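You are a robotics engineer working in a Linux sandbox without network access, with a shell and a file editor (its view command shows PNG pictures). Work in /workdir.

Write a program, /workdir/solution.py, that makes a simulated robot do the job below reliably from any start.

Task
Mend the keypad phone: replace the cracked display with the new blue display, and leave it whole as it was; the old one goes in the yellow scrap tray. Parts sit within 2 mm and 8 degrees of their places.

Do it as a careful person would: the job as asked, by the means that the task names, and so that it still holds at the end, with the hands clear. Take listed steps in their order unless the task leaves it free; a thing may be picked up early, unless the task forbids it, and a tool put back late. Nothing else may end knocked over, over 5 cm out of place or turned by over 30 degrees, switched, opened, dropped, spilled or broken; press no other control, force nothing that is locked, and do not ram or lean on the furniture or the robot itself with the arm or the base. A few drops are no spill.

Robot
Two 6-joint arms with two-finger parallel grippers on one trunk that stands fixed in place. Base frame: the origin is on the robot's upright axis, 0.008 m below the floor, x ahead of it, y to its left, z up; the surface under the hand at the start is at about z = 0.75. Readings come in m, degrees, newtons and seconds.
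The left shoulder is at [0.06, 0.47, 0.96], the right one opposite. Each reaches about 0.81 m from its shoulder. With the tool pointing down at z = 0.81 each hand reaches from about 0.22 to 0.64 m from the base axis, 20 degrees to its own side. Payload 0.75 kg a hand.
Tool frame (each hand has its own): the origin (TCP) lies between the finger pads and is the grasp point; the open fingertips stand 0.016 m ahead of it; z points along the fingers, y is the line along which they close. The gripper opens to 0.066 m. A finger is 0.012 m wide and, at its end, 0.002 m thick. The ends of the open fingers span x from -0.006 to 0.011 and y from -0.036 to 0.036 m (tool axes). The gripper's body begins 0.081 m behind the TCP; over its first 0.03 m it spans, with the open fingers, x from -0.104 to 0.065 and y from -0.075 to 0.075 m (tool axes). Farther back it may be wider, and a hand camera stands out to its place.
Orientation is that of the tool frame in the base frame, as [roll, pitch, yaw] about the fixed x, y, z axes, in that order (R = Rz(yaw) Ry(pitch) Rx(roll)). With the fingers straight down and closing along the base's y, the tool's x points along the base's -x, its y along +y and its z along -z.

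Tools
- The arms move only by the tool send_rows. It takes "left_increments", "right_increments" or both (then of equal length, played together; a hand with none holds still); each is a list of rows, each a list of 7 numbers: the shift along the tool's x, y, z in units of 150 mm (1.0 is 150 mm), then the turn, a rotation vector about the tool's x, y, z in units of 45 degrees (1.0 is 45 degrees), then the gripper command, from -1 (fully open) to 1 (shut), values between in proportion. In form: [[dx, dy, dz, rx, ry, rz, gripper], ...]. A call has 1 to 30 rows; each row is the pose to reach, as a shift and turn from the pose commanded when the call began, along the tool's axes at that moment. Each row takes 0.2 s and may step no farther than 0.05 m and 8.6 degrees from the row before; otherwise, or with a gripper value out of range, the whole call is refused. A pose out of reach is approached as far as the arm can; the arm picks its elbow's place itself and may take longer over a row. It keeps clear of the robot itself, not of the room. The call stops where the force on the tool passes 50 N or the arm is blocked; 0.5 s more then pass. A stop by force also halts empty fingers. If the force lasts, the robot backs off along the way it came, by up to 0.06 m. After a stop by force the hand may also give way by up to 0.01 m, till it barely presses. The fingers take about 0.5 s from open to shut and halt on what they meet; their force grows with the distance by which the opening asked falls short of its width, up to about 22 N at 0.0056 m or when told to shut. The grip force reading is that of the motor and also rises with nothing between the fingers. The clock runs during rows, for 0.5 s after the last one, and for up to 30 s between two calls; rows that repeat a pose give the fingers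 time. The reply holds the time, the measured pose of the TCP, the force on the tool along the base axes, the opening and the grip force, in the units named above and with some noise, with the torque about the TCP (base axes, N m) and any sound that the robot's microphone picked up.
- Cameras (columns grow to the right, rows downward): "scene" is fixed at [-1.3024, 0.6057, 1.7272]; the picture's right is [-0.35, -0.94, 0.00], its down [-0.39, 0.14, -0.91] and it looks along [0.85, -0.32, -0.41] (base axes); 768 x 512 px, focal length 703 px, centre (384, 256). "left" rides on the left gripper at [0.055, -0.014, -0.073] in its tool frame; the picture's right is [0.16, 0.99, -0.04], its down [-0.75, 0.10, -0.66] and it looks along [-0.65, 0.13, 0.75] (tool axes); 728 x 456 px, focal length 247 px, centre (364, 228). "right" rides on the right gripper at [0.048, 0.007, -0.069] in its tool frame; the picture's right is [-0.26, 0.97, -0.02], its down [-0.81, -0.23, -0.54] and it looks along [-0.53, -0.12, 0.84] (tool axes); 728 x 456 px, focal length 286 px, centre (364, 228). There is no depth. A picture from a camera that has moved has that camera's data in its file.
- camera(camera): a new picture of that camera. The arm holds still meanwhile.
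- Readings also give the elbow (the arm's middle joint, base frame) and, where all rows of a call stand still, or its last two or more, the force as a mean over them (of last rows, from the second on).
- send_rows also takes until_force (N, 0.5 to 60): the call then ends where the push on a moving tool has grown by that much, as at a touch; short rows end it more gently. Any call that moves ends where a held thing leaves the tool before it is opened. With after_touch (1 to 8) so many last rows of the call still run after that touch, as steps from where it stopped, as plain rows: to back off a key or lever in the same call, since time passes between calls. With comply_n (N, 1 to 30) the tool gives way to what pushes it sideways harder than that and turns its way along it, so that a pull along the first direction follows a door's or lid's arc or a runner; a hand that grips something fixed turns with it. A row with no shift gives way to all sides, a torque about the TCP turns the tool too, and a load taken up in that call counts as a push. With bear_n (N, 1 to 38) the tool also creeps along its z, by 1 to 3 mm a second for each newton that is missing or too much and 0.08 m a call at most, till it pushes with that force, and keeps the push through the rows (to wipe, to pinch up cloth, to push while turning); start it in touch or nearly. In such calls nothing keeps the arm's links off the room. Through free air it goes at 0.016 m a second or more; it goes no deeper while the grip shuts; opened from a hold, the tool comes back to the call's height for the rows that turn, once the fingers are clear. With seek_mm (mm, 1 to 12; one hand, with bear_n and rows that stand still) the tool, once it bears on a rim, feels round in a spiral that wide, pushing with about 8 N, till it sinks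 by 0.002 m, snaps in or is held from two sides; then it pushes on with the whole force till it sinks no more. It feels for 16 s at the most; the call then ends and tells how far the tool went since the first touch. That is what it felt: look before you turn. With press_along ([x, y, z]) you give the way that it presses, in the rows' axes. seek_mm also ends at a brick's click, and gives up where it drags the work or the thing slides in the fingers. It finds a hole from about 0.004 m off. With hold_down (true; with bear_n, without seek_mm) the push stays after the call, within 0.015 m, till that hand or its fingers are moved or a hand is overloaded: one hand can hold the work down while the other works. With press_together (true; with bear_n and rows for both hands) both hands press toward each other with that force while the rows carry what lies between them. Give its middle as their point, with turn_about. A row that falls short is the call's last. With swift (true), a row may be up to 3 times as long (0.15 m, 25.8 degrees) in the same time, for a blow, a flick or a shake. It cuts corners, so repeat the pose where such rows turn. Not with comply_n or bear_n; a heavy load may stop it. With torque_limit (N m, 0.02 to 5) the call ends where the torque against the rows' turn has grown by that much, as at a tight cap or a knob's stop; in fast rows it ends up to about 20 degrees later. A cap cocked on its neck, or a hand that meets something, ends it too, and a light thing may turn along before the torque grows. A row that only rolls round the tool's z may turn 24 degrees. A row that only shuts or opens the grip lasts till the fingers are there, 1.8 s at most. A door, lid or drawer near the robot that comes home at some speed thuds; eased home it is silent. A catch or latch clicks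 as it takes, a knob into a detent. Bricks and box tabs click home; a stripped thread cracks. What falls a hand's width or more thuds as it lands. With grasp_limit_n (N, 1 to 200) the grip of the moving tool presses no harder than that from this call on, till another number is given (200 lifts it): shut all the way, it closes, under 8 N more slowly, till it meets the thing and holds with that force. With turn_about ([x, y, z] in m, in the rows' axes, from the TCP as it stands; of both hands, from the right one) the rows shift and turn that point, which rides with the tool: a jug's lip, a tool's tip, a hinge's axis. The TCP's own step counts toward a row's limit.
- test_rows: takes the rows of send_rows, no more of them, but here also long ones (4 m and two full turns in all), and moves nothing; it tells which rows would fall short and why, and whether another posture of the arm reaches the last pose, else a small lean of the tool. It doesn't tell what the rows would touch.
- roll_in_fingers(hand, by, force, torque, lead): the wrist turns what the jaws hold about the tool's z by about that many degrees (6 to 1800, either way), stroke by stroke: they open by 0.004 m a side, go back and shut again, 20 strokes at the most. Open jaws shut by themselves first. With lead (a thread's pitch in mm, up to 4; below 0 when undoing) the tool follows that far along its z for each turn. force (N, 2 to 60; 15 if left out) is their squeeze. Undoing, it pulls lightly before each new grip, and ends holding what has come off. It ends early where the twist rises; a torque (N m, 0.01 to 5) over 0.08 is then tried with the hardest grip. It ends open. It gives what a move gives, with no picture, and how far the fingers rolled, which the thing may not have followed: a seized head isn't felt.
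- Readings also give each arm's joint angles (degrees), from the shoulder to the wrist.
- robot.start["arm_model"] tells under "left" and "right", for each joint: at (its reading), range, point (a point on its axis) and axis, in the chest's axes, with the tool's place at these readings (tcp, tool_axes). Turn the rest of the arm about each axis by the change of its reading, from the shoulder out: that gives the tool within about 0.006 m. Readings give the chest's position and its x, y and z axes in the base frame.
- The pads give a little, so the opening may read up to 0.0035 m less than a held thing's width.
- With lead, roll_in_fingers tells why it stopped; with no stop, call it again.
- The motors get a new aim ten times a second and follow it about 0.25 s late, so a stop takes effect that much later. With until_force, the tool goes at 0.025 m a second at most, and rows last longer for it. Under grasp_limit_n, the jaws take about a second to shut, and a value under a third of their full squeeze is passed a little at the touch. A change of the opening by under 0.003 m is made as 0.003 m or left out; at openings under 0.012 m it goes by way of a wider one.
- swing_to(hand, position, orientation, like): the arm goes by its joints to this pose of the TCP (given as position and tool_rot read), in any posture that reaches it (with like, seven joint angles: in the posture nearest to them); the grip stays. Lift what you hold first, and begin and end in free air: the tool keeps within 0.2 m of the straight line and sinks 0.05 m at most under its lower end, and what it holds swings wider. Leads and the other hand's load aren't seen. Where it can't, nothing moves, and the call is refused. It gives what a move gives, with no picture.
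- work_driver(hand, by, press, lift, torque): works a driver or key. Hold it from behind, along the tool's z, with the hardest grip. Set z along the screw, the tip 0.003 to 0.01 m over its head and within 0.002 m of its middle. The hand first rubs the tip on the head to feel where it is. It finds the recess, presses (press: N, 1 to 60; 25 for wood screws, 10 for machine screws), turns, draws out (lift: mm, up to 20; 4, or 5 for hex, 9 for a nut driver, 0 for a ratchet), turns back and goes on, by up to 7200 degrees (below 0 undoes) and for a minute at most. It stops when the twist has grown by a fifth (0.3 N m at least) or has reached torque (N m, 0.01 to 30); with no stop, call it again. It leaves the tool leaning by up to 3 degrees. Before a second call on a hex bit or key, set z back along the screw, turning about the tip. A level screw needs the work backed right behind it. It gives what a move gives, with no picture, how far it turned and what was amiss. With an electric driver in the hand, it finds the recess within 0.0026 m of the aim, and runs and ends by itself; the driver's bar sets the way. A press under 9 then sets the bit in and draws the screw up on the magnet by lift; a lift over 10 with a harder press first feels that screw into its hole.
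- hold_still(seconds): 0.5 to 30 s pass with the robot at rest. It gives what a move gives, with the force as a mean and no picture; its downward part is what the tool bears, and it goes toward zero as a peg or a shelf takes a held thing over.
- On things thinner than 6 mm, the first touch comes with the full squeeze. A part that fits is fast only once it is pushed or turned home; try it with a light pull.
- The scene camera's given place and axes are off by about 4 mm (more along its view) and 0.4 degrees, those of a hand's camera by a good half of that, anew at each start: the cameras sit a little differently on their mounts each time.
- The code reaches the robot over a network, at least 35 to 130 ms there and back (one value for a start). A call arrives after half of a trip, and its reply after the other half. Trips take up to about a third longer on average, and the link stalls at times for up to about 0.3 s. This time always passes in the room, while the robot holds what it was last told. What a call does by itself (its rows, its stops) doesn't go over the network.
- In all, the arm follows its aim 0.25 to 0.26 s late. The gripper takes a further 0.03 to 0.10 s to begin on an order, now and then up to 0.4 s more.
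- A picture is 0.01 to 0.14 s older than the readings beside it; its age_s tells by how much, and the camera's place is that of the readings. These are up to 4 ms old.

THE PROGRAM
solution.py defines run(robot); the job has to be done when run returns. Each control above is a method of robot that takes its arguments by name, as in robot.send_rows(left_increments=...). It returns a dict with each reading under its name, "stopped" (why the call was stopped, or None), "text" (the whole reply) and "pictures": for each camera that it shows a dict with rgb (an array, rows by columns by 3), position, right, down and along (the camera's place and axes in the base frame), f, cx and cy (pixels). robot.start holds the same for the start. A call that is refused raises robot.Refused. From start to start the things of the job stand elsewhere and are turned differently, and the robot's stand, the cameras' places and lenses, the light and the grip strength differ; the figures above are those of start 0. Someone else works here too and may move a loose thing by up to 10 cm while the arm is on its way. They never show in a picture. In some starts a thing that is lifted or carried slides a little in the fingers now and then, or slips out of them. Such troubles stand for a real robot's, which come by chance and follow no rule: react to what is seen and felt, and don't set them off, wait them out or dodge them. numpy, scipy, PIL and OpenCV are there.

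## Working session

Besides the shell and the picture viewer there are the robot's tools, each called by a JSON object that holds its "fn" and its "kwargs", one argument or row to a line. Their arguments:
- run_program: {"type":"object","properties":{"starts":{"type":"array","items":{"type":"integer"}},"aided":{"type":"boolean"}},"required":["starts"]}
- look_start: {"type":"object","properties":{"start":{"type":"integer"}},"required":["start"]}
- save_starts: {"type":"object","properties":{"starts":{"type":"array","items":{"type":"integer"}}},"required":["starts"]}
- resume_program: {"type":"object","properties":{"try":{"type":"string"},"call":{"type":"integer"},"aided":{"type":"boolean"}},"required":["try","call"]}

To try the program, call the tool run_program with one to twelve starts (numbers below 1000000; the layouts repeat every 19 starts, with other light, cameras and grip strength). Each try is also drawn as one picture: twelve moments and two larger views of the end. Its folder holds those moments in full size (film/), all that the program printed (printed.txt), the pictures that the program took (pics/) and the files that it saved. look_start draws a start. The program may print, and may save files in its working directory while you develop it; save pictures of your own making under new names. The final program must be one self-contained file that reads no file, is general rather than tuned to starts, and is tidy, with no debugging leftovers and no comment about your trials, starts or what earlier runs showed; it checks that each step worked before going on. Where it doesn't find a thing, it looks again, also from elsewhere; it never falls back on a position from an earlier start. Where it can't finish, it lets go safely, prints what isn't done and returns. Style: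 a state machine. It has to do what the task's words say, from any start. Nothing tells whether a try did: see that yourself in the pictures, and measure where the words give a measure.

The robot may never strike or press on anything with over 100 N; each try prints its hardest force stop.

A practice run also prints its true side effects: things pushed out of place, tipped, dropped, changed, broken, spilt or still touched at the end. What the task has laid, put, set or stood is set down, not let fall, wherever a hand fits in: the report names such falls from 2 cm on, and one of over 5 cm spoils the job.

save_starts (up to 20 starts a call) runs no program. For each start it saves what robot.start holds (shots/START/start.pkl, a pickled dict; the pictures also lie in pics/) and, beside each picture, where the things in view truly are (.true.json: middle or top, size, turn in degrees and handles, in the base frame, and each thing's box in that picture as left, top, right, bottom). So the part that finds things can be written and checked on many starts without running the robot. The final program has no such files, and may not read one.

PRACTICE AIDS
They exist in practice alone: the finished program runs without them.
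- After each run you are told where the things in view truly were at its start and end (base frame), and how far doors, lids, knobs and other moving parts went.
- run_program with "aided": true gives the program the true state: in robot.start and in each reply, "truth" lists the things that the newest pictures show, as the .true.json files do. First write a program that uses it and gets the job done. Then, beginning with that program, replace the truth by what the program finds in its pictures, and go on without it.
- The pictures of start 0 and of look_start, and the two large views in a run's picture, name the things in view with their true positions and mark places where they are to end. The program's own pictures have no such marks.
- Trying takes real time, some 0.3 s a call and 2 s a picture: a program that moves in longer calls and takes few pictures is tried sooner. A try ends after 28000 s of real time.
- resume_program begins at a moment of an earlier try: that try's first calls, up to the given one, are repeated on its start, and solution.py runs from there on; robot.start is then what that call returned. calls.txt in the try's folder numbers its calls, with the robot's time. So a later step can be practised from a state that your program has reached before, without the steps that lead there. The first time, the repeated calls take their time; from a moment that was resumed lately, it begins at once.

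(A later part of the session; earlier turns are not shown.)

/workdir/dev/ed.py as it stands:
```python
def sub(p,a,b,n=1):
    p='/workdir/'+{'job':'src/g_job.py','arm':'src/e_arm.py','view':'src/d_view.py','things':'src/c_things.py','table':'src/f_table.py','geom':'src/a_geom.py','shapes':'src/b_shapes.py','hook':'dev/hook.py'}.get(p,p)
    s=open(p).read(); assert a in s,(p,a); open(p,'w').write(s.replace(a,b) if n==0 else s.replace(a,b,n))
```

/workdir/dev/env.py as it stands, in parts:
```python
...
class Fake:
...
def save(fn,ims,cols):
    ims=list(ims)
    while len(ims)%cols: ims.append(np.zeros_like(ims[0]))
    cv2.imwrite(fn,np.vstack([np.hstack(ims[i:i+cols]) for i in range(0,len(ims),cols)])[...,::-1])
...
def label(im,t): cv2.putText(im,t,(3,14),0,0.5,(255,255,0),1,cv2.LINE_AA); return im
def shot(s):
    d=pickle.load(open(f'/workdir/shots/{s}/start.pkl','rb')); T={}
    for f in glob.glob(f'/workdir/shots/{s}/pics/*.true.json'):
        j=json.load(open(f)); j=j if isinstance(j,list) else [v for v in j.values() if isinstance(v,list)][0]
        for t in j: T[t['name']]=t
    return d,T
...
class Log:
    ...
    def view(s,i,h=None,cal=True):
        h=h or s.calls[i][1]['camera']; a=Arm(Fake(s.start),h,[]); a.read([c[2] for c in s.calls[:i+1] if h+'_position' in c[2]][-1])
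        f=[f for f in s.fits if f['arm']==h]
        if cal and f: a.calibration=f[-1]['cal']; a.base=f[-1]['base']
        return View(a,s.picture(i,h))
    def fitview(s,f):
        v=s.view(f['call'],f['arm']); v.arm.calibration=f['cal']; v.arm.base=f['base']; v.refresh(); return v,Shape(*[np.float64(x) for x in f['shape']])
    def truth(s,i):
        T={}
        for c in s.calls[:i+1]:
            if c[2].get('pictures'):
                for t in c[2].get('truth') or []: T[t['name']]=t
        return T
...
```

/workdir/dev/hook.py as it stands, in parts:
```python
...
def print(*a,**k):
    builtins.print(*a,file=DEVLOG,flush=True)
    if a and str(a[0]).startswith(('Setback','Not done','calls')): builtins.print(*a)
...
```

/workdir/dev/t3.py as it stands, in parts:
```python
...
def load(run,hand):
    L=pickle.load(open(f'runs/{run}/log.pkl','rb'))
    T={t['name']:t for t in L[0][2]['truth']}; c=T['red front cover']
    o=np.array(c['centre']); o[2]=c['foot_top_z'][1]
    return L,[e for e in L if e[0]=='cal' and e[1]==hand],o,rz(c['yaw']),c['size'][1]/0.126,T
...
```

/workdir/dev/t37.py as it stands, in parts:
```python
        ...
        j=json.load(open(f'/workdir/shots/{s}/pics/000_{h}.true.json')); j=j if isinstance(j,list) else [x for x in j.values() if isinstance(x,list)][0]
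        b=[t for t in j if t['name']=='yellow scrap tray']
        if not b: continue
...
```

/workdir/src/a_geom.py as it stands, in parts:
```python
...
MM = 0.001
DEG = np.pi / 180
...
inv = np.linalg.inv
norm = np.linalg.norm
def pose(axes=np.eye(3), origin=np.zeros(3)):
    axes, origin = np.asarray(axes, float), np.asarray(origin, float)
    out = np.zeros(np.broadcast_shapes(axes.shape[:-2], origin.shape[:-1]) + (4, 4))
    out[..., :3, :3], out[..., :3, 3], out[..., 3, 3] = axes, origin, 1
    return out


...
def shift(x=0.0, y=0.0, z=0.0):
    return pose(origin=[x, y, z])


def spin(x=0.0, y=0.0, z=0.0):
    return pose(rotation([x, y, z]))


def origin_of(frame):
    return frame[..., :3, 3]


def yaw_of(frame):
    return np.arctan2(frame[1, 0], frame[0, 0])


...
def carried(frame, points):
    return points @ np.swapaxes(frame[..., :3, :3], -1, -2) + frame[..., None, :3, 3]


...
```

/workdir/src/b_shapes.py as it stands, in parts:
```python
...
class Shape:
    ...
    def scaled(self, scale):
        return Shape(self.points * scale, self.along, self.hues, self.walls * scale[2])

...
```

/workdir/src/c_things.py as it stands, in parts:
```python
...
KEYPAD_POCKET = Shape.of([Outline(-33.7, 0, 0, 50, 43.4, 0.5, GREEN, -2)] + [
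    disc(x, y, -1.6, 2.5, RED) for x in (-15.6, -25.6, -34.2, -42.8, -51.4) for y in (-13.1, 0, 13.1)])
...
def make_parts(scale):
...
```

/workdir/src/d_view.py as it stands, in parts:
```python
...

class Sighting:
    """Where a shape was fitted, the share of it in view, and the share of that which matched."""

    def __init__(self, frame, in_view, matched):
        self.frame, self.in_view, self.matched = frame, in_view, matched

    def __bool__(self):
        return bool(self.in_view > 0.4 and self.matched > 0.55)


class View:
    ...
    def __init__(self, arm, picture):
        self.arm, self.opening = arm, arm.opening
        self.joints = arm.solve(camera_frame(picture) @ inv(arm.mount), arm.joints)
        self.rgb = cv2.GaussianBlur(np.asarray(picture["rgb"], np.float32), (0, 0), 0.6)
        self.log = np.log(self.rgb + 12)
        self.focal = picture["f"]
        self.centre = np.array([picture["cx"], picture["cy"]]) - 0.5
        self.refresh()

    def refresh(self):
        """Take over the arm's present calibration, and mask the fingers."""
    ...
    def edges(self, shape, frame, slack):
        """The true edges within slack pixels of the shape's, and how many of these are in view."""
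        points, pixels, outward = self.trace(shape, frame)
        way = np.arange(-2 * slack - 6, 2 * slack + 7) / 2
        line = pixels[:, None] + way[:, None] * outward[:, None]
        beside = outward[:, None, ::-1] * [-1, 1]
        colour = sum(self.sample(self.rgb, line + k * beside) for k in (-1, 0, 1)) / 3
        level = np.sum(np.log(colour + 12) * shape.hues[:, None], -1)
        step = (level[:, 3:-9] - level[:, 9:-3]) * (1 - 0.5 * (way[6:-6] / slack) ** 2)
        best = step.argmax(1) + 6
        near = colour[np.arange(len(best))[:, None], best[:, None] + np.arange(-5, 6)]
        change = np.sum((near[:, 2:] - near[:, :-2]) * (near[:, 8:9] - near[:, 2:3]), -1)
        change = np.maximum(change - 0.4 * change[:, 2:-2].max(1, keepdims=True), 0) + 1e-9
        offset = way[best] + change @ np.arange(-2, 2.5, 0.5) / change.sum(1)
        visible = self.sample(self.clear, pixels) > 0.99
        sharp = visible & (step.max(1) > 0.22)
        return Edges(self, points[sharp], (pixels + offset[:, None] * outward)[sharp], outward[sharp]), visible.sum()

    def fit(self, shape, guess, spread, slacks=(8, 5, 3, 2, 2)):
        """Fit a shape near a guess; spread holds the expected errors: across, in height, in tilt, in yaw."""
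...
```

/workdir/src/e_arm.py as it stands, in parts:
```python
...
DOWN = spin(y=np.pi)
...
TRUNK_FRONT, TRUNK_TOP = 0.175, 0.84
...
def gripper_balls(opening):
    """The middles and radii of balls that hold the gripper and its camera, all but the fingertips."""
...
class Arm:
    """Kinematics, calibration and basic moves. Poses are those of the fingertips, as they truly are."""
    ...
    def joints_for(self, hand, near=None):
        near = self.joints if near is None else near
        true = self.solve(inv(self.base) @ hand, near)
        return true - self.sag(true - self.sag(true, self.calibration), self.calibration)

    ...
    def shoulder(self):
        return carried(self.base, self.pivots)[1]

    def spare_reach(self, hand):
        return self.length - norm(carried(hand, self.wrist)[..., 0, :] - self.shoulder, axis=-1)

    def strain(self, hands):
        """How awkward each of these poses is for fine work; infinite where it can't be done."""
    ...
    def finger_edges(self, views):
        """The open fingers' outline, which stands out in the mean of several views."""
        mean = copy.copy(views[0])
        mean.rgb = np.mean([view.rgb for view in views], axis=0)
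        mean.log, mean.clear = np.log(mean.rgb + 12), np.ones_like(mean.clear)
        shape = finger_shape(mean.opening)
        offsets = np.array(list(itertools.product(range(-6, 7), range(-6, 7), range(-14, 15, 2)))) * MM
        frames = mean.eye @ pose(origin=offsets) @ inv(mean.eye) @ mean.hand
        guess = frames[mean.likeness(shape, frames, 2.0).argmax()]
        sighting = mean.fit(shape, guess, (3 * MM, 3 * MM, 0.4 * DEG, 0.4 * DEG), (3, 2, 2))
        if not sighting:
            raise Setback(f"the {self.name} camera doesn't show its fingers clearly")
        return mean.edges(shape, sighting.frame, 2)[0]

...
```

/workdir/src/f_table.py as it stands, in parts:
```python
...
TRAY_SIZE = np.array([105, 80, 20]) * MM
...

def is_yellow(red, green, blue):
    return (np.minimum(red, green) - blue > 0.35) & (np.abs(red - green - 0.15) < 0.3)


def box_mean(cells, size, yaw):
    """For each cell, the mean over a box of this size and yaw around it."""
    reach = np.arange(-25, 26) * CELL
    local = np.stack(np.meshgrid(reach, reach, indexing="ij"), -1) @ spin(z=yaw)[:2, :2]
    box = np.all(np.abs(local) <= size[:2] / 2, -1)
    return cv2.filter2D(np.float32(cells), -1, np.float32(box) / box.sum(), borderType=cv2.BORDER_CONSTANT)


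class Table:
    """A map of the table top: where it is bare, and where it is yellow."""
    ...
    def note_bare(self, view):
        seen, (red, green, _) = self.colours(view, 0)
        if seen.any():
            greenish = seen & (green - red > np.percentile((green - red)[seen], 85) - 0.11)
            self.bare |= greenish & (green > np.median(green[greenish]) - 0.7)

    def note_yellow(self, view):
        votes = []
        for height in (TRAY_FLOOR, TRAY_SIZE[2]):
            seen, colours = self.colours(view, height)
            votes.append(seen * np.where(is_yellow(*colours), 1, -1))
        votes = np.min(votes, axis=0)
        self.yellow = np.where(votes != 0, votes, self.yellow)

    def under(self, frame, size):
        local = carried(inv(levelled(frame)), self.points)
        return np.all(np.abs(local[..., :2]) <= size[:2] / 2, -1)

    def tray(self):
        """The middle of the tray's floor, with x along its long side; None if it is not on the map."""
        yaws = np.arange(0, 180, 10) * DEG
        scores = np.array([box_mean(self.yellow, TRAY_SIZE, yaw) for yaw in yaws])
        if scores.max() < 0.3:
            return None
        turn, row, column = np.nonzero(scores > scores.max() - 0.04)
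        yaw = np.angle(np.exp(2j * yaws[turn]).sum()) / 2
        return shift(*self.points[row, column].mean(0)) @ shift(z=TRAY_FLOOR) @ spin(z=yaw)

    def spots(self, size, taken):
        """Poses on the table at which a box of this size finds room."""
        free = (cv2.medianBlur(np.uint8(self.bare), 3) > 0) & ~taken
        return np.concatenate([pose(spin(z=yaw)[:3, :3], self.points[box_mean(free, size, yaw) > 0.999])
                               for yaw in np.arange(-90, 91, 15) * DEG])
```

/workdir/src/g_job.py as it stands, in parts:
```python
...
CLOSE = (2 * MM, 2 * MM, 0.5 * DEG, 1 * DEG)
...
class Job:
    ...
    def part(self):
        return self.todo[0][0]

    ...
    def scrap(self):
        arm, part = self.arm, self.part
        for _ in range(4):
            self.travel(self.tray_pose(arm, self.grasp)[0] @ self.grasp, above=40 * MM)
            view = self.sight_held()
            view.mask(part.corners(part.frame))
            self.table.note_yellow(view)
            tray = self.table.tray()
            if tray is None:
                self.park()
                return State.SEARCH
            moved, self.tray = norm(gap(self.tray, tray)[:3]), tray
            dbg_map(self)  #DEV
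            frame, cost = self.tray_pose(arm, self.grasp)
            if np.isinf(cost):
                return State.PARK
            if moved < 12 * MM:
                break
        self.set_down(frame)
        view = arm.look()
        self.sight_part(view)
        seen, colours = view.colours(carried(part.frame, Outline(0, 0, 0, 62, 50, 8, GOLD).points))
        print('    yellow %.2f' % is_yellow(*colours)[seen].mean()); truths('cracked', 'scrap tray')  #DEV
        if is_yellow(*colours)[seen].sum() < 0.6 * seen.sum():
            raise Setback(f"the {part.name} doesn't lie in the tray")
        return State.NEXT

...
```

```bash
cd /workdir/dev && sed -i "s/if t\['name'\]=='yellow scrap tray'\]/if t['name']=='yellow scrap tray' and 'box' in t]/" t37.py && python t37.py 2>&1 | cut -c1-90
```

```text
0 d 0.197 ['y 0.76 0.90 rg 0.03 0.17 | table y 0.04 rg -0.17']
1 d 0.168 ['y 0.80 0.93 rg 0.27 0.29 | table y -0.00 rg -0.14']
2 d 0.159 ['y 0.61 0.68 rg 0.11 0.24 | table y 0.01 rg -0.08']
3 d 0.172 ['y 1.11 1.32 rg 0.00 0.25 | table y 0.17 rg -0.10']
4 d 0.199 ['y 0.68 0.73 rg 0.20 0.22 | table y 0.06 rg -0.22']
5 d 0.179 ['y 0.30 0.51 rg 0.02 0.12 | table y 0.04 rg -0.11']
6 d 0.182 ['y 0.85 0.89 rg 0.07 0.08 | table y -0.05 rg -0.19']
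7 d 0.139 ['y 0.66 0.87 rg 0.07 0.31 | table y 0.07 rg -0.09']
8 d 0.177 ['y 0.62 0.68 rg 0.13 0.18 | table y -0.03 rg -0.26']
9 d 0.195 ['y 0.79 0.82 rg 0.09 0.12 | table y -0.06 rg -0.22']
10 d 0.215 ['y 0.83 0.92 rg 0.10 0.25 | table y 0.13 rg -0.10']
11 d 0.179 ['y 0.77 0.83 rg 0.20 0.21 | table y 0.06 rg -0.10']
12 d 0.162 ['y 0.82 0.88 rg 0.14 0.31 | table y 0.13 rg -0.04']
13 d 0.226 ['y 0.02 1.45 rg -0.13 0.28 | table y -0.01 rg -0.15']
14 d 0.172 ['y 0.54 0.58 rg 0.11 0.14 | table y -0.26 rg -0.23']
15 d 0.121 ['y 1.07 1.13 rg 0.07 0.12 | table y -0.03 rg -0.15']
16 d 0.143 ['y 0.98 1.13 rg 0.16 0.19 | table y 0.05 rg -0.21']
17 d 0.183 ['y 0.54 0.67 rg 0.09 0.22 | table y -0.13 rg -0.16']
18 d 0.199 ['y 0.60 0.67 rg 0.24 0.26 | table y -0.06 rg -0.16']
19 d 0.197 ['y 0.77 0.85 rg 0.18 0.27 | table y 0.06 rg -0.15']
20 d 0.167 ['y 1.19 1.36 rg 0.04 0.09 | table y -0.10 rg -0.23']
21 d 0.158 ['y 0.65 0.71 rg 0.13 0.18 | table y 0.14 rg -0.12']
22 d 0.172 ['y 0.46 0.57 rg -0.07 0.02 | table y -0.21 rg -0.24']
23 d 0.198 ['y 1.06 1.19 rg 0.30 0.35 | table y 0.18 rg -0.06']
24 d 0.179 ['y 0.99 1.02 rg 0.06 0.12 | table y 0.13 rg -0.19']
25 d 0.182 ['y 0.76 0.83 rg 0.32 0.34 | table y 0.00 rg -0.11']
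26 d 0.139 ['y 0.63 0.74 rg 0.08 0.12 | table y 0.07 rg -0.19']
27 d 0.177 ['y 0.59 0.70 rg 0.01 0.19 | table y -0.25 rg -0.24']
28 d 0.195 ['y 1.22 1.30 rg 0.22 0.23 | table y 0.00 rg -0.12']
29 d 0.215 ['y 0.72 0.76 rg 0.13 0.20 | table y 0.09 rg -0.13']
30 d 0.179 ['y 0.85 1.06 rg 0.05 0.22 | table y 0.18 rg -0.06']
31 d 0.162 ['y 0.94 1.02 rg 0.23 0.24 | table y 0.05 rg -0.19']
32 d 0.226 ['y 0.00 1.19 rg -0.10 0.28 | table y -0.04 rg -0.10']
33 d 0.172 ['y 0.64 0.66 rg 0.13 0.14 | table y -0.02 rg -0.16']
34 d 0.121 ['y 1.01 1.13 rg 0.01 0.23 | table y -0.04 rg -0.20']
35 d 0.143 ['y 0.80 0.87 rg 0.04 0.13 | table y -0.06 rg -0.18']
36 d 0.183 ['y 0.46 0.68 rg -0.00 0.17 | table y -0.05 rg -0.11']
37 d 0.199 ['y 0.58 0.71 rg 0.13 0.16 | table y -0.12 rg -0.26']
38 d 0.197 ['y 0.84 1.08 rg 0.00 0.12 | table y 0.07 rg -0.17']
39 d 0.168 ['y 0.86 1.14 rg 0.23 0.32 | table y 0.09 rg -0.15']
40 d 0.158 ['y 1.06 1.18 rg 0.25 0.27 | table y -0.04 rg -0.16']
41 d 0.172 ['y 1.13 1.27 rg 0.15 0.18 | table y -0.02 rg -0.20']
42 d 0.199 ['y 0.32 1.29 rg -0.12 0.23 | table y -0.08 rg -0.33']
43 d 0.179 ['y 0.50 0.57 rg 0.16 0.20 | table y 0.04 rg -0.11']
44 d 0.182 ['y 1.07 1.12 rg 0.14 0.16 | table y 0.03 rg -0.18']
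45 d 0.139 ['y 1.07 1.28 rg 0.20 0.23 | table y 0.06 rg -0.12']
46 d 0.176 ['y 0.84 1.02 rg 0.15 0.19 | table y -0.08 rg -0.21']
47 d 0.195 ['y 0.78 0.87 rg 0.13 0.24 | table y 0.05 rg -0.19']
48 d 0.215 ['y 0.35 0.43 rg 0.00 0.09 | table y -0.04 rg -0.13']
49 d 0.179 ['y 0.93 0.96 rg 0.12 0.13 | table y -0.08 rg -0.26']
50 d 0.162 ['y 0.83 0.87 rg 0.31 0.33 | table y 0.04 rg -0.11']
51 d 0.226 ['y 1.02 1.17 rg 0.19 0.21 | table y 0.12 rg -0.15']
52 d 0.172 ['y 0.65 0.75 rg 0.09 0.22 | table y -0.04 rg -0.20']
53 d 0.121 ['y 0.69 0.74 rg 0.17 0.25 | table y 0.06 rg -0.16']
54 d 0.143 ['y 0.83 0.93 rg 0.00 0.12 | table y 0.12 rg -0.11']
55 d 0.183 ['y 0.87 0.98 rg 0.25 0.29 | table y 0.03 rg -0.11']
56 d 0.199 ['y 0.88 0.98 rg 0.04 0.06 | table y -0.02 rg -0.19']
57 d 0.197 ['y 0.82 0.91 rg 0.10 0.12 | table y -0.07 rg -0.22']
58 d 0.167 ['y 0.42 0.66 rg 0.05 0.31 | table y 0.10 rg -0.12']
```

```bash
cd /workdir/dev && cat > t38.py <<'E'
from env import *
def mapim(bare,yellow):
    im=np.zeros(bare.shape+(3,),np.uint8); im[bare]=(60,130,80); im[yellow>0]=(230,200,0); im[bare&(yellow>0)]=(255,100,100)
    return cv2.resize(im[::-1,::-1],None,fx=1.5,fy=1.5,interpolation=cv2.INTER_NEAREST)
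if __name__=='__main__':
  ims=[]
  for r in sorted(glob.glob('/workdir/runs/02[69]_*')+glob.glob('/workdir/runs/030_*')):
    d=pickle.load(open(r+'/log.pkl','rb'))
    if d.get('maps'): ims.append(label(mapim(*d['maps'][0]),r.split('/')[-1]))
  save('/workdir/tmp/m0.png',ims,3)
E
python t38.py
```

```text
(no output)
```

View /workdir/tmp/m0.png

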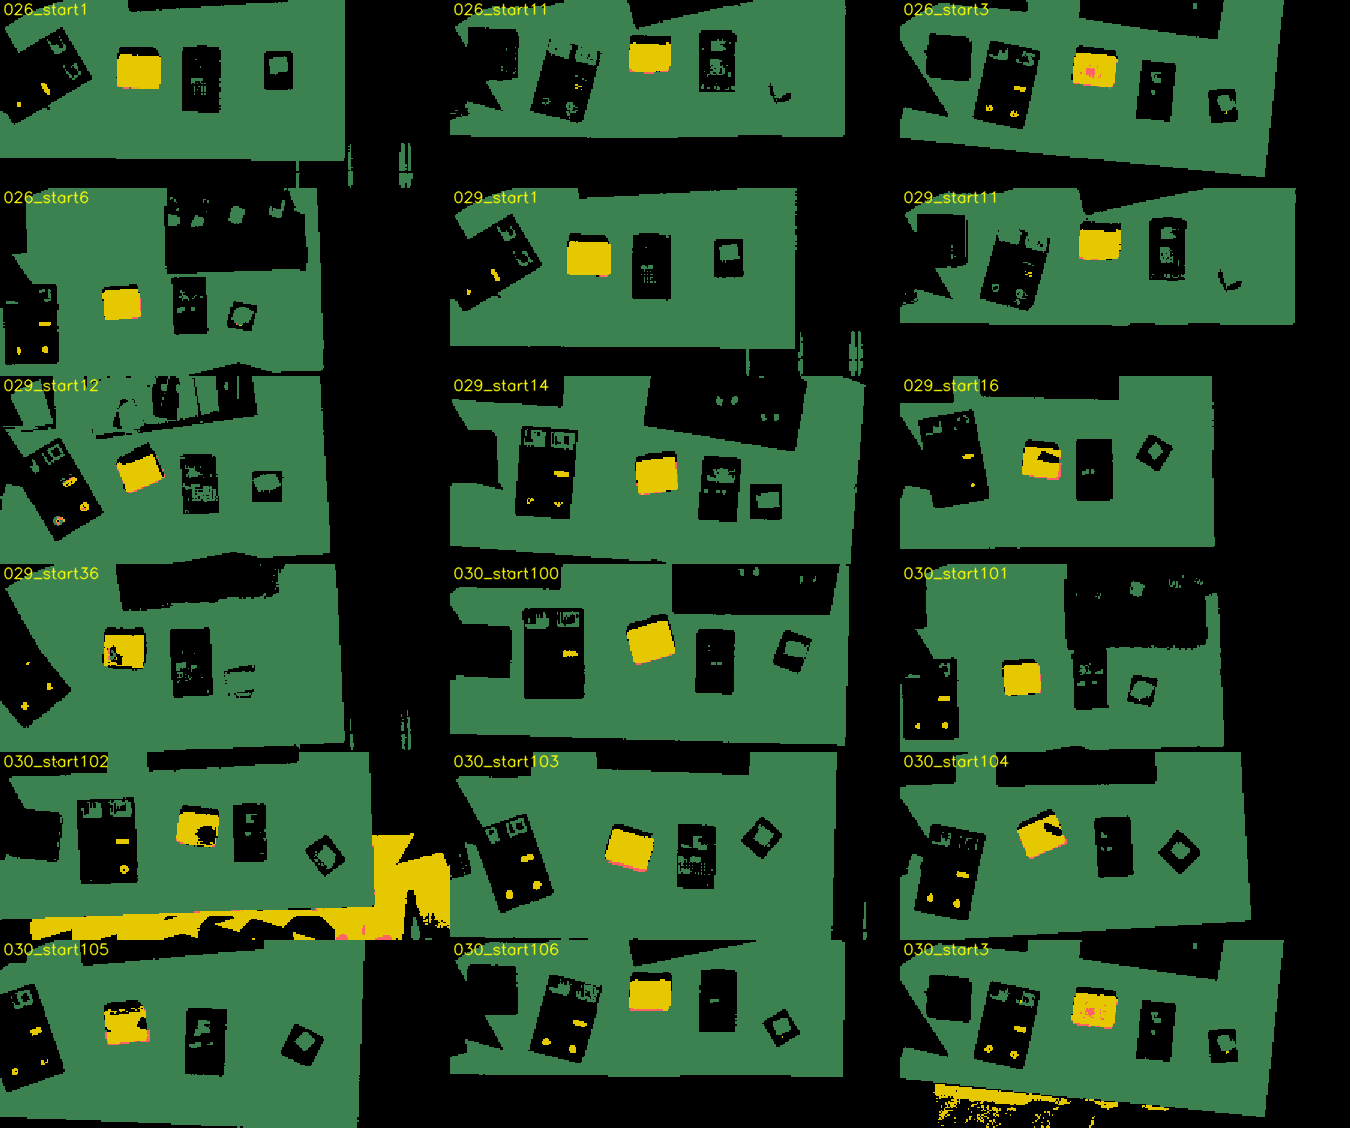

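```bash
cd /workdir/dev && cat > e1.py <<'E'
from ed import sub
sub('table','''def is_yellow(red, green, blue):
    return (np.minimum(red, green) - blue > 0.35) & (np.abs(red - green - 0.15) < 0.3)
''','''def yellowness(red, green, blue):
    """1 for the tray's yellow, 0 for glare, -1 for any other colour."""
    yellow = (np.minimum(red, green) - blue > 0.35) & (np.abs(red - green - 0.15) < 0.3)
    return np.where(yellow, 1, np.where(red > np.log(245 + LOG_FLOOR), 0, -1))
''')
sub('table','votes.append(seen * np.where(is_yellow(*colours), 1, -1))','votes.append(seen * yellowness(*colours))')
sub('table','''    def under(self, frame, size):''','''    def top(self):
        """The cells within the outline of the largest stretch of bare table."""
        outlines, _ = cv2.findContours(cv2.medianBlur(np.uint8(self.bare), 7), cv2.RETR_LIST, cv2.CHAIN_APPROX_SIMPLE)
        cells = np.zeros(self.bare.shape, np.uint8)
        if outlines:
            cv2.fillConvexPoly(cells, cv2.convexHull(max(outlines, key=cv2.contourArea)), 1)
        return cells > 0

    def under(self, frame, size):''')
sub('table','''        scores = np.array([box_mean(self.yellow, TRAY_SIZE, yaw) for yaw in yaws])''','''        yellow = np.where(self.top(), self.yellow, -1)
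        scores = np.array([box_mean(yellow, TRAY_SIZE, yaw) for yaw in yaws])''')
sub('table','3) > 0) & ~taken','3) > 0) & self.top() & ~taken')
sub('job',"""        print('    yellow %.2f' % is_yellow(*colours)[seen].mean())""","""        print('    yellow %.2f' % yellowness(*colours)[seen].mean())""")
sub('job','if is_yellow(*colours)[seen].sum() < 0.6 * seen.sum():','if yellowness(*colours)[seen].sum() < 0:')
sub('view','class Sighting:','LOG_FLOOR = 12      # added to grey levels before their logarithm is taken\n\n\nclass Sighting:')
sub('view','np.log(self.rgb + 12)','np.log(self.rgb + LOG_FLOOR)')
sub('view','np.log(colour + 12)','np.log(colour + LOG_FLOOR)')
sub('arm','np.log(mean.rgb + 12)','np.log(mean.rgb + LOG_FLOOR)')
E
python e1.py
cat > t39.py <<'E'
from env import *
from t38 import mapim
ims=[]; cals=[]
for r in sorted(glob.glob('/workdir/runs/029_*')+glob.glob('/workdir/runs/030_*')):
    L=Log(r.split('/')[-1]); sn=L.d['snaps']; c0=[c for c in sn if sn[c]['state']=='SURVEY'][0]; S=sn[c0]
    t=Table(S['job']['table'][1]); cals+=[a['calibration'] for a in S['arms'].values()]
    for c in [c for c in L.cams if c>c0][:6]:
        h=L.calls[c][1]['camera']; v=L.view(c); v.arm.calibration=S['arms'][h]['calibration']; v.arm.base=S['arms'][h]['base']; v.refresh(); t.note_bare(v); t.note_yellow(v)
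    f=t.tray(); T=L.truth(c); tr=T['yellow scrap tray']; ph=T['keypad phone body']
    true=inv(shift(*ph['centre'])@spin(z=(ph['yaw']+90)*DEG))@shift(*tr['centre'])@spin(z=tr['yaw']*DEG); got=inv(S['job']['phone'])@f
    print(r[-12:],(origin_of(got)-origin_of(true))[:2]/MM, round(((yaw_of(got)-yaw_of(true))/DEG+90)%180-90),tr['size'])
    t.yellow[~t.top()]=-1
    ims.append(label(mapim(t.bare&t.top(),t.yellow),r[-12:]))
save('/workdir/tmp/m0.png',ims,3); np.save('/workdir/tmp/cals.npy',cals); print(np.mean(cals,0)[:9]/DEG,np.std(cals,0)[:9]/DEG)
E
python t39.py
```

```text
s/029_start1 [ 3.924 -1.299] -1 [0.115, 0.086, 0.024]
/029_start11 [-6.664  4.214] 0 [0.107, 0.081, 0.019]
/029_start12 [-5.853  3.925] -3 [0.109, 0.087, 0.022]
/029_start14 [0.952 0.077] 1 [0.109, 0.09, 0.023]
/029_start16 [-0.833 -0.077] -4 [0.097, 0.08, 0.021]
/029_start36 [-2.465  2.015] 1 [0.108, 0.088, 0.022]
030_start100 [ 0.474 -0.492] 1 [0.112, 0.093, 0.023]
030_start101 [ 1.434 -3.404] 5 [0.096, 0.08, 0.022]
030_start102 [-1.583  3.256] 1 [0.103, 0.08, 0.021]
030_start103 [-4.336  3.662] 1 [0.116, 0.086, 0.024]
030_start104 [ 0.83  -0.212] -2 [0.11, 0.085, 0.021]
030_start105 [-6.359  1.336] 3 [0.109, 0.09, 0.025]
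030_start106 [-2.156  3.457] 4 [0.107, 0.081, 0.019]
s/030_start3 [-1.368  2.526] 2 [0.109, 0.082, 0.021]
[-0.098  0.244 -0.057  0.199  0.444 -0.3   -0.206  0.095 -0.167] [0.134 0.426 0.515 2.499 1.293 1.953 0.181 0.177 0.232]
```

```bash
cd /workdir && cd dev && cat > t40.py <<'E'
from env import *
cals=np.load('/workdir/tmp/cals.npy'); rng=np.random.default_rng(0)
def best(self,other,point,angles):
    ends = pose(Rotation.from_euler("ZYZ", angles, degrees=True).as_matrix(), point) @ DOWN
    stops = np.array([(0, 130, 30), (0, 85, 25), (0, 40, 22), (0, 0, 20), (0, 0, 0)]) * MM
    ways = pose(origin=stops * [1, np.sign(self.shoulder[1]), 1]) @ ends[:, None]
    (mine, radii), (theirs, their_radii) = gripper_balls(0.008), gripper_balls(other.opening)
    mine, theirs = carried(ways, mine), carried(other.hand, theirs)
    R=(np.array([(norm(mine[..., None, :] - theirs, axis=-1) - their_radii).min(-1),
                    np.maximum(mine[..., 0] - TRUNK_FRONT, mine[..., 2] - TRUNK_TOP),
                    mine[..., 2] - point[2] + 10 * MM]) - radii).min((2, 3))
    room = np.minimum(R.min(0), self.spare_reach(ends) - 15 * MM); out=[]
    for index in np.argsort(-room)[:np.sum(room > -0.010)]:
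        q = self.joints_for(ends[index])/DEG
        m=min((room[index]/MM+8)/3,69-q[1],(q[4]-10)/3,(150-abs(q[3]))/10)
        out.append((m,angles[index],R[:,index]/MM,self.spare_reach(ends[index])/MM,q))
    return max(out,key=lambda o:o[0],default=None)
np.set_printoptions(precision=0)
for s in map(int,sys.argv[1:]):
    d,T=shot(s); t=T['red front cover']; arms=[Arm(Fake(d),h,[]) for h in('left','right')]
    top=shift(*t['centre'][:2],t['foot_top_z'][1])@spin(z=(t['yaw']+90)*DEG); arms.sort(key=lambda a:norm(a.shoulder-origin_of(top))); other,self=arms
    k=max(t['size'])/0.126; print(s,t['centre'],t['yaw'],other.name)
    self.joints=self.joints_for(shift(0.30, 0.75 * self.shoulder[1], 1.04) @ DOWN); sg=np.sign(self.shoulder[1])
    for name,gx,gz,w,px,py,pz in (('cover',10,-5,66,-42,0,0),('cover',10,-5,66,-48,11,0),('cover',25,-5,66,-48,11,0),('clamp',23,-8,58,-42,0,-10),('clamp',23,-8,58,-48,11,-10)):
        G=top@shift(gx*MM*k,0,gz*MM)
        lean=min(range(-24,25,4),key=lambda l:other.strain(G@spin(y=-l*DEG)@DOWN)+(l/10)**2)
        other.joints=other.joints_for(G@spin(y=-lean*DEG)@DOWN); other.opening=w*MM*k
        b=best(self,other,origin_of(top@shift(px*k*MM,sg*py*k*MM,pz*MM)),list(itertools.product(range(-90, 91, 10), range(-65, -34, 5), range(-30, 31, 10))))
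        print('  ',name,gx,px,py,'lean',lean,None if b is None else ('%.1f'%b[0],)+b[1:3]+(round(b[3]),b[4]))
E
python t40.py 11 30 49
```

```text
11 [0.506, -0.104, 0.702] -89.0 right
   cover 10 -42 0 lean 8 ('0.9', (-50, -45, -20), array([ -5., 165.,  18.]), 42, array([ 56.,  68.,  54., -18.,  14.,   2.]))
   cover 10 -48 11 lean 8 ('2.5', (-40, -45, -20), array([  2., 143.,  18.]), 48, array([ 59.,  66.,  57., -46.,  18.,  38.]))
   cover 25 -48 11 lean 12 ('2.5', (-40, -45, -20), array([  2., 143.,  18.]), 48, array([ 59.,  66.,  57., -46.,  18.,  38.]))
   clamp 23 -42 0 lean 8 ('-0.3', (-60, -45, -30), array([ -1., 182.,  20.]), 41, array([ 53.,  69.,  53.,  20.,  13., -54.]))
   clamp 23 -48 11 lean 8 ('1.6', (-40, -50, 10), array([ -2., 134.,   7.]), 56, array([ 59.,  67.,  61., -76.,  15.,  98.]))
30 [0.506, -0.104, 0.702] -89.0 right
   cover 10 -42 0 lean 8 ('0.9', (-50, -45, -20), array([ -5., 165.,  18.]), 42, array([ 56.,  68.,  54., -18.,  14.,   2.]))
   cover 10 -48 11 lean 8 ('2.5', (-40, -45, -20), array([  2., 143.,  18.]), 48, array([ 59.,  67.,  57., -46.,  18.,  38.]))
   cover 25 -48 11 lean 12 ('2.5', (-40, -45, -20), array([  2., 143.,  18.]), 48, array([ 59.,  67.,  57., -46.,  18.,  38.]))
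   clamp 23 -42 0 lean 8 ('-0.3', (-60, -45, -30), array([ -1., 182.,  20.]), 40, array([ 53.,  69.,  53.,  20.,  13., -54.]))
   clamp 23 -48 11 lean 8 ('1.6', (-40, -50, 10), array([ -2., 134.,   7.]), 55, array([ 59.,  67.,  61., -76.,  15.,  98.]))
49 [0.506, -0.104, 0.702] -89.0 right
   cover 10 -42 0 lean 8 ('0.9', (-50, -45, -20), array([ -5., 165.,  18.]), 42, array([ 56.,  68.,  54., -18.,  14.,   2.]))
   cover 10 -48 11 lean 8 ('2.4', (-40, -45, -20), array([  2., 143.,  18.]), 48, array([ 59.,  67.,  57., -46.,  18.,  38.]))
   cover 25 -48 11 lean 12 ('2.4', (-40, -45, -20), array([  2., 143.,  18.]), 48, array([ 59.,  67.,  57., -46.,  18.,  38.]))
   clamp 23 -42 0 lean 8 ('-0.4', (-60, -45, -30), array([ -1., 182.,  20.]), 40, array([ 53.,  69.,  53.,  20.,  14., -54.]))
   clamp 23 -48 11 lean 8 ('1.6', (-40, -50, 30), array([ -2., 134.,  12.]), 56, array([ 59.,  67.,  61., -77.,  15., 119.]))
```

```bash
cd /workdir && for r in runs/026_* runs/029_* runs/030_*; do echo "== $r"; grep -v '^        \.' $r/dev.txt | grep 'heard.*pop\|helper \|BRACE\|brace' | cut -c1-110 | head -9; done | head -130
```

```text
== runs/026_start1
== runs/026_start11
== runs/026_start3
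#68 BRACE front cover
    brace (-80, -55, 90) 10.372201559821999 [ 51.61  60.67  76.77 106.21  25.76 -37.88]
    helper [-0.6 -1.7 0.3 | -0.3 0.2 -0.1] [-1.   1.6 17.4]
      #103 heard pop stopped None [[2.9, 1.5, -10.5]]
#195 BRACE display clamp
    brace (-10, -55, -60) 14.945602903068352 [ 73.39  72.26  51.49 -72.57  50.95  48.45]
#243 BRACE display clamp
    brace (-10, -55, -60) 14.530157830348305 [ 73.39  72.26  51.49 -72.57  50.95  48.45]
#297 BRACE display clamp
== runs/026_start6
      #69 heard pop stopped None [[-0.7, 0.0, 0.2]]
#69 BRACE front cover
    brace (50, -55, 50) 10.257499116240917 [  70.07   59.08   86.67 -137.33   25.98  101.58]
    helper [4.6 -1.3 2.4 | -0.4 -1.1 0.1] [ 1.5  2.6 14.5]
#201 BRACE display clamp
    brace (30, -40, 30) 4.467472622557297 [ 73.05  61.99  69.63 -58.25  31.12  59.6 ]
    helper [3.9 -0.7 1.8 | -0.3 -0.6 0.6] [-1.6 -2.2 16.3]
      #233 heard pop stopped None [[3.9, -4.0, -10.4]]
== runs/029_start1
#71 BRACE front cover
    brace (30, -60, 50) 4.029089471005491 [  63.74   54.5    78.54 -102.99   30.59   76.44]
    helper [1.6 0.5 3.4 | -0.3 -0.7 0.1] [-4.3 -4.5 16.6]
      #99 heard pop stopped None [[2.2, -1.3, -11.5]]
#242 BRACE display clamp
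    brace (30, -55, -50) 12.441992918378123 [ 62.65  54.42  76.87 -91.43  26.99 164.82]
    helper [2.1 0.7 2.3 | 0.3 -0.3 -0.2] [-1.1 -1.1 16.4]
      #279 heard pop stopped None [[1.6, -1.7, -4.4]]
== runs/029_start11
#63 BRACE front cover
      #91 heard pop stopped None [[1.1, 0.9, 1.8]]
#91 BRACE front cover
#135 BRACE front cover
      #155 heard pop stopped None [[-0.8, -0.3, 0.9]]
#155 BRACE front cover
#200 BRACE front cover
#228 BRACE front cover
#261 BRACE front cover
== runs/029_start12
#69 BRACE front cover
    brace (40, -50, 20) 8.794189950006393 [  68.43   55.1    90.7  -112.6    25.95  117.91]
    helper [4.2 -0.7 3.1 | -0.2 -0.7 0.0] [ 0.  -1.3 14.1]
      #106 heard pop stopped None [[1.8, -2.0, -8.0]]
#192 BRACE display clamp
    brace (40, -50, 40) 15.795255649488373 [  68.55   56.53   89.92 -113.65   26.3    99.19]
    helper [3.4 -0.6 1.1 | -0.2 -0.8 0.2] [-1.8 -1.4 18.6]
      #228 heard pop stopped None [None]
== runs/029_start14
#78 BRACE front cover
    brace (-40, -45, -20) 7.902401118195006 [ 73.2   55.08  72.91 -65.4   26.76  68.39]
    helper [0.1 0.3 2.9 | 0.1 -0.5 -0.3] [-3.2  4.7 15.9]
      #110 heard pop stopped None [[0.8, 2.5, -8.0]]
#190 BRACE display clamp
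    brace (-40, -45, -30) 14.508895660843104 [ 73.26  56.28  72.45 -66.84  26.47  60.01]
    helper [0.9 0.4 1.4 | 0.2 -0.5 -0.4] [-2.2  7.1 15.2]
      #232 heard pop stopped None [[2.1, 3.1, -5.4]]
#556 BRACE front cover
== runs/029_start16
#62 BRACE front cover
    brace (30, -55, 50) 12.192042344212998 [ 68.52  65.36  71.99 -99.96  32.15  77.74]
    helper [3.2 -0.4 3.4 | -0.7 -1.0 0.0] [-1.4 -2.4 17. ]
      #90 heard pop stopped None [[-0.9, 1.2, -7.5]]
#193 BRACE display clamp
    brace (30, -50, 30) 11.965762682714667 [ 67.61  65.46  69.57 -87.64  28.93  85.3 ]
    helper [2.4 0.7 3.2 | -0.2 -0.6 0.7] [ 1.5  2.4 17.6]
      #224 heard pop stopped None [None]
== runs/029_start36
#71 BRACE front cover
    brace (10, -55, 60) 13.156610184806773 [ 75.97  57.64  64.74 -66.52  53.68  48.13]
    helper [0.6 0.6 2.8 | -0.3 -0.5 0.4] [ 0.  -1.7 16.9]
      #102 heard pop stopped None [None]
      #112 heard pop stopped None [[1.6, 6.2, -4.0]]
== runs/030_start100
      #67 heard pop stopped None [[-2.7, -3.9, 1.0]]
      #149 heard pop stopped None [[2.8, 3.0, -3.5]]
== runs/030_start101
      #70 heard pop stopped None [[1.0, -3.6, 3.5]]
      #158 heard pop stopped None [[2.0, -3.0, -10.0]]
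      #186 heard pop stopped None [None]
== runs/030_start102
      #63 heard pop, pop stopped None [[-2.0, -2.8, 9.4]]
      #180 heard pop stopped None [[4.7, 3.5, -10.2]]
== runs/030_start103
      #68 heard pop stopped None [[1.1, 1.9, 4.7]]
      #168 heard pop stopped None [[0.0, 0.8, -4.4]]
== runs/030_start104
      #74 heard pop stopped None [[0.9, -0.7, -6.4]]
      #180 heard pop stopped None [[1.7, -1.5, 6.1]]
#209 BRACE display clamp
    brace (30, -50, 20) 5.960781133160363 [  65.85   52.14   89.42 -102.26   27.17  107.67]
    helper [0.5 0.5 3.7 | -0.1 -0.4 0.2] [-0.8 -0.3 15.5]
== runs/030_start105
      #68 heard pop, pop stopped None [[-1.9, 0.5, -0.3]]
      #147 heard pop stopped None [[-0.1, 0.6, 1.9]]
== runs/030_start106
      #64 heard pop stopped None [[2.8, 2.9, -4.9]]
== runs/030_start3
      #74 heard pop stopped None [[2.0, 2.4, -5.8]]
      #163 heard pop stopped None [[2.6, 2.6, -8.8]]
#184 BRACE display clamp
    brace (-20, -50, 20) 9.144144571513927 [ 70.19  65.67  62.52 -74.13  38.02 124.46]
    helper [0.6 -2.1 4.7 | 0.3 -0.5 -0.9] [ 0.1  2.  15.8]
      #213 heard pop stopped None [None]
```

```bash
cd /workdir && awk '/BRACE front/,/LIFT/' runs/029_start16/dev.txt | head -60 | cut -c1-120
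```

```text
#62 BRACE front cover
    brace (30, -55, 50) 12.192042344212998 [ 68.52  65.36  71.99 -99.96  32.15  77.74]
        . 69 creep 0.0 13.6 [1.8 0.6 16.1 | -0.0 -0.5 0.3] [-1.  -2.9  2.7]
        . 70 creep 0.6 14.1 [2.2 -0.5 14.7 | -0.1 -0.3 0.2] [-0.8 -4.   3.8]
        . 71 creep 0.5 12.7 [2.4 -0.4 14.2 | -0.1 -0.2 0.0] [-1.9 -4.5  2.9]
        . 72 creep 0.4 12.2 [2.4 -0.4 14.2 | -0.1 -0.2 0.0] [-1.6 -1.9  2.1]
        . 73 creep 1.2 12.2 [2.0 -0.9 12.3 | -0.2 -0.2 0.1] [-1.4 -3.3  1.4]
        . 74 creep 0.9 10.3 [2.6 -1.3 10.5 | -0.3 -0.2 0.1] [-1.  -3.7  3.6]
        . 75 creep 0.8 8.5 [2.4 -1.2 9.3 | -0.3 -0.2 -0.0] [-1.8 -3.8  3.1]
        . 76 creep 0.6 7.3 [2.5 -0.8 9.2 | -0.2 -0.2 -0.1] [-1.  -2.3  2.6]
        . 77 creep 1.5 7.2 [2.1 -2.1 5.5 | -0.3 -0.1 0.0] [-1.8 -3.7  2.5]
        . 78 creep 1.2 3.5 [2.2 -2.4 4.0 | -0.2 -0.1 -0.0] [-2.2 -3.8  3.4]
        . 79 creep 1.0 2.0 [2.8 -0.5 4.0 | 0.0 -0.3 -0.0] [-1.5 -3.6  4.9]
        . 80 creep 2.0 2.0 [3.0 -0.2 4.0 | 0.0 -0.5 0.1] [-0.9 -0.5  4.2]
        . 81 creep 3.7 2.0 [3.1 -0.5 3.9 | -0.2 -0.6 0.1] [-1.3 -4.4  7.6]
        . 82 creep 6.1 1.9 [3.0 -0.5 3.7 | -0.1 -0.5 0.1] [-1.7 -3.7  9.7]
        . 83 creep 9.2 1.7 [3.2 -0.4 3.5 | -0.5 -0.9 -0.0] [-3.3 -6.1 13.8]
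        . 84 creep 12.3 1.5 [3.1 -0.4 3.5 | -0.7 -0.9 0.1] [-0.8 -0.7 13.3]
        . 85 creep 15.4 1.5 [3.2 -0.4 3.4 | -0.7 -1.0 0.0] [-1.4 -2.4 17. ]
    helper [3.2 -0.4 3.4 | -0.7 -1.0 0.0] [-1.4 -2.4 17. ]
        . 88 creep 0.0 1.5 [0.0 0.2 0.2 | 0.1 0.0 0.0] [-0.6  0.5 -7.2]
        . 89 creep 0.6 1.6 [0.0 0.2 0.3 | 0.1 0.0 0.0] [-0.9  1.2 -7.5]
      #90 heard pop stopped None [[-0.9, 1.2, -7.5]]
        . 90 creep 1.5 1.7 [0.6 -0.1 3.2 | 0.2 0.1 -0.1] [-2.6  2.6 -3.7]
        . 91 creep 0.0 5.4 [2.8 -0.4 4.5 | -0.5 -0.1 0.0] [ 2.1  4.5 -4.5]
        . 92 creep 0.0 6.0 [2.9 0.3 6.3 | -0.3 -0.1 0.0] [ 2.5  4.7 -4.2]
        . 93 creep 0.0 6.9 [2.9 -0.3 6.5 | -0.4 -0.1 0.0] [ 2.1  4.5 -4.7]
        . 94 creep 0.6 7.0 [2.6 0.2 7.9 | -0.2 -0.3 0.3] [ 2.3  5.  -4.8]
#101 PULL front cover
        . 102 creep 0.0 3.8 [1.4 -1.3 4.3 | 0.1 0.0 -0.3] [ 2.7 -4.5 -1.7]
    #103 held [0.3 0.2 0.1 | 0.5 0.1 0.2] view 0.68 match 0.92
    #103 body [0.1 -0.3 0.7 | -0.0 -0.1 -0.0] view 0.60 match 0.69
    apart [1.4 -1.1 3.0 | 0.5 0.1 -0.1] height 4.3
      truth keypad phone body [0.435, 0.079, 0.673] -90.0 0 [0.669, 0.677]
#103 LIFT front cover
```

```bash
cd /workdir && for r in runs/026_* runs/029_* runs/030_*; do echo -n "${r:5} "; grep -v '^        \.' $r/dev.txt | grep -B1 ' apart ' | grep -v '^--' | sed 's/.*view/v/; s/.*apart .*height/h/; s/match/m/' | tr '\n' ' '; echo; done
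```

```text
026_start1 
026_start11 
026_start3 v 0.60 m 0.72 h 7.0 v 0.25 m 0.96 h 4.6 
026_start6 v 0.67 m 0.88 h 4.0 v 0.41 m 0.93 h 4.0 
029_start1 v 0.60 m 0.61 h 5.9 v 0.24 m 0.94 h 4.1 
029_start11 
029_start12 v 0.67 m 0.68 h 4.1 v 0.41 m 0.66 h 4.4 
029_start14 v 0.92 m 0.78 h 5.0 v 0.60 m 0.97 h 4.5 v 0.80 m 0.27 h 15.3 v 0.85 m 0.18 h 4.7 
029_start16 v 0.60 m 0.69 h 4.3 v 0.23 m 0.92 h 4.0 
029_start36 v 0.95 m 0.18 h 18.4 
030_start100 v 0.85 m 0.92 h 4.7 v 0.51 m 0.97 h 6.0 
030_start101 v 0.60 m 0.89 h 4.3 v 0.26 m 0.23 h 7.4 v 0.28 m 0.00 h 4.6 v 0.30 m 0.00 h 5.3 v 0.28 m 0.00 h 4.4 v 0.18 m 0.00 h 4.6 
030_start102 v 1.00 m 0.97 h 5.0 v 0.86 m 0.98 h 12.0 
030_start103 v 1.00 m 0.92 h 4.2 v 0.66 m 0.93 h 4.5 
030_start104 v 0.82 m 0.73 h 6.1 v 0.51 m 0.89 h 4.5 v 0.51 m 0.97 h 4.0 
030_start105 v 0.60 m 0.67 h 4.9 v 0.26 m 0.95 h 6.4 
030_start106 v 0.68 m 0.07 h 8.4 
030_start3 v 0.60 m 0.75 h 4.9 v 0.31 m 0.97 h 5.1 v 0.29 m 1.00 h 4.2 
```

```bash
cd /workdir/dev && cat > t41.py <<'E'
from env import *
for r in sorted(glob.glob('/workdir/runs/029_*')+glob.glob('/workdir/runs/030_*')):
    L=Log(r.split('/')[-1]); sn=L.d['snaps']
    for c0 in [c for c in sn if sn[c]['state']=='PULL'][:4]:
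        S=sn[c0]; sc=S['job']['scale']; parts=make_parts(sc); k=S['job']['todo'][0][0][1]; part=parts[k]
        fs=[f for f in L.fits if f['call']>c0 and f.get('use')=='held']
        if not fs: continue
        f=fs[0]; v,_=L.fitview(f); shape=parts[1].seated if k==0 else KEYPAD_POCKET.scaled(sc); out=''
        for g in (S['job']['phone'],f['frame']@inv(part.seat)):
            b=v.fit(shape,g,CLOSE,(6,4,3,2,2)); out+=' | v %.2f m %.2f up %.1f apart %.1f'%(b.in_view,b.matched,(b.frame[2,3]-S['job']['phone'][2,3])/MM,(inv(b.frame@part.seat)@f['frame'])[2,3]/MM)
        T=L.truth(f['call']); T0=L.truth(40); n=['red front cover','','steel display clamp'][k]
        print(r[-9:],f['call'],part.name[-5:],'%.2f'%f['matched'],out,' true up',[round((T[x]['centre'][2]-T0[x]['centre'][2])*1000) for x in('keypad phone body',n)],T['keypad phone body']['tilt'])
E
python t41.py
```

```text
29_start1 119 cover 0.82  | v 0.60 m 0.61 up 1.3 apart 4.8 | v 0.60 m 0.31 up 10.3 apart -4.2  true up [0, 6] 0
29_start1 298 clamp 0.95  | v 0.24 m 0.94 up 0.5 apart 4.0 | v 0.24 m 0.98 up 0.7 apart 3.6  true up [0, 3] 0
9_start12 115 cover 0.94  | v 0.67 m 0.70 up 2.3 apart 1.4 | v 0.73 m 0.34 up 5.6 apart -1.9  true up [0, 4] 0
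9_start12 241 clamp 0.96  | v 0.41 m 0.66 up 0.1 apart 4.2 | v 0.41 m 0.67 up 0.2 apart 4.0  true up [0, 5] 0
9_start14 119 cover 0.84  | v 0.92 m 0.78 up 1.2 apart 7.2 | v 0.92 m 0.24 up 11.6 apart -3.2  true up [0, 8] 0
9_start14 242 clamp 0.94  | v 0.60 m 0.98 up 0.9 apart 3.7 | v 0.60 m 0.98 up 1.5 apart 2.7  true up [0, 5] 0
9_start14 778 cover 0.76  | v 0.83 m 0.22 up 0.2 apart 13.7 | v 0.98 m 0.20 up 16.9 apart -2.7  true up [1, 15] 0
9_start14 890 cover 0.75  | v 0.82 m 0.22 up 1.0 apart 16.7 | v 0.98 m 0.19 up 20.1 apart -2.1  true up [1, 18] 0
9_start16 103 cover 0.92  | v 0.60 m 0.75 up 2.0 apart 2.5 | v 0.60 m 0.28 up 1.5 apart 2.9  true up [0, 5] 0
9_start16 236 clamp 0.97  | v 0.23 m 0.92 up 1.0 apart 3.6 | v 0.23 m 0.92 up 1.1 apart 3.3  true up [0, 4] 0
9_start36 119 cover 0.84  | v 0.88 m 0.25 up -1.7 apart 25.4 | v 0.60 m 0.31 up 29.2 apart -4.8  true up [0, 25] 0
_start100 72 cover 0.97  | v 0.85 m 0.92 up 0.7 apart 4.2 | v 0.85 m 0.92 up 0.8 apart 4.1  true up [0, 5] 0
_start100 156 clamp 0.94  | v 0.51 m 0.96 up 0.9 apart 6.0 | v 0.51 m 0.96 up 1.2 apart 5.6  true up [0, 7] 0
_start101 76 cover 0.96  | v 0.60 m 0.89 up 0.3 apart 4.4 | v 0.60 m 0.89 up 0.5 apart 4.2  true up [0, 4] 0
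_start101 161 clamp 0.90  | v 0.28 m 0.19 up 5.3 apart 2.9 | v 0.30 m 0.96 up 8.8 apart -0.4  true up [8, 8] 1
_start101 442 clamp 0.92  | v 0.28 m 0.00 up 0.0 apart 1.3 | v 0.31 m 0.00 up 3.5 apart 0.0  true up [-9, 1] 0
_start101 677 clamp 0.79  | v 0.30 m 0.00 up 0.0 apart 2.1 | v 0.29 m 0.00 up 2.1 apart 0.0  true up [-9, 2] 0
_start102 69 cover 0.93  | v 1.00 m 0.97 up 0.6 apart 4.3 | v 1.00 m 0.35 up 8.0 apart -3.1  true up [-1, 5] 0
_start102 181 clamp 0.74  | v 0.86 m 0.98 up 0.1 apart 11.6 | v 0.98 m 0.63 up 1.3 apart 10.0  true up [-1, 12] 0
_start103 72 cover 1.00  | v 1.00 m 0.92 up 0.8 apart 3.4 | v 1.00 m 0.92 up 0.9 apart 3.3  true up [0, 5] 0
_start103 171 clamp 0.98  | v 0.66 m 0.93 up 0.9 apart 4.5 | v 0.66 m 0.94 up 1.1 apart 4.1  true up [0, 5] 0
_start104 77 cover 0.99  | v 0.82 m 0.71 up 1.1 apart 5.6 | v 0.88 m 0.28 up 8.8 apart -2.1  true up [0, 6] 0
_start104 191 clamp 0.99  | v 0.51 m 0.92 up 5.3 apart -0.2 | v 0.51 m 0.92 up 5.3 apart -0.1  true up [5, 5] 1
_start104 262 clamp 0.99  | v 0.51 m 0.98 up 3.1 apart 2.2 | v 0.51 m 0.94 up 4.2 apart 0.0  true up [4, 5] 4
_start105 69 cover 1.00  | v 0.60 m 0.67 up 2.3 apart 3.3 | v 0.60 m 0.69 up 2.3 apart 3.3  true up [0, 5] 0
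_start105 155 clamp 0.95  | v 0.26 m 0.95 up 0.7 apart 6.5 | v 0.26 m 0.95 up 0.9 apart 6.1  true up [0, 6] 0
_start106 74 cover 0.91  | v 0.68 m 0.32 up -3.3 apart 13.0 | v 0.80 m 0.60 up 10.4 apart -0.6  true up [9, 9] 1
30_start3 78 cover 0.99  | v 0.60 m 0.75 up 1.8 apart 3.7 | v 0.60 m 0.75 up 2.2 apart 3.3  true up [0, 6] 0
30_start3 169 clamp 0.88  | v 0.31 m 0.99 up 5.2 apart 0.0 | v 0.31 m 0.99 up 5.4 apart -0.4  true up [4, 5] 0
30_start3 235 clamp 0.86  | v 0.29 m 1.00 up 0.8 apart 5.2 | v 0.29 m 0.98 up 1.0 apart 5.0  true up [0, 6] 0
```

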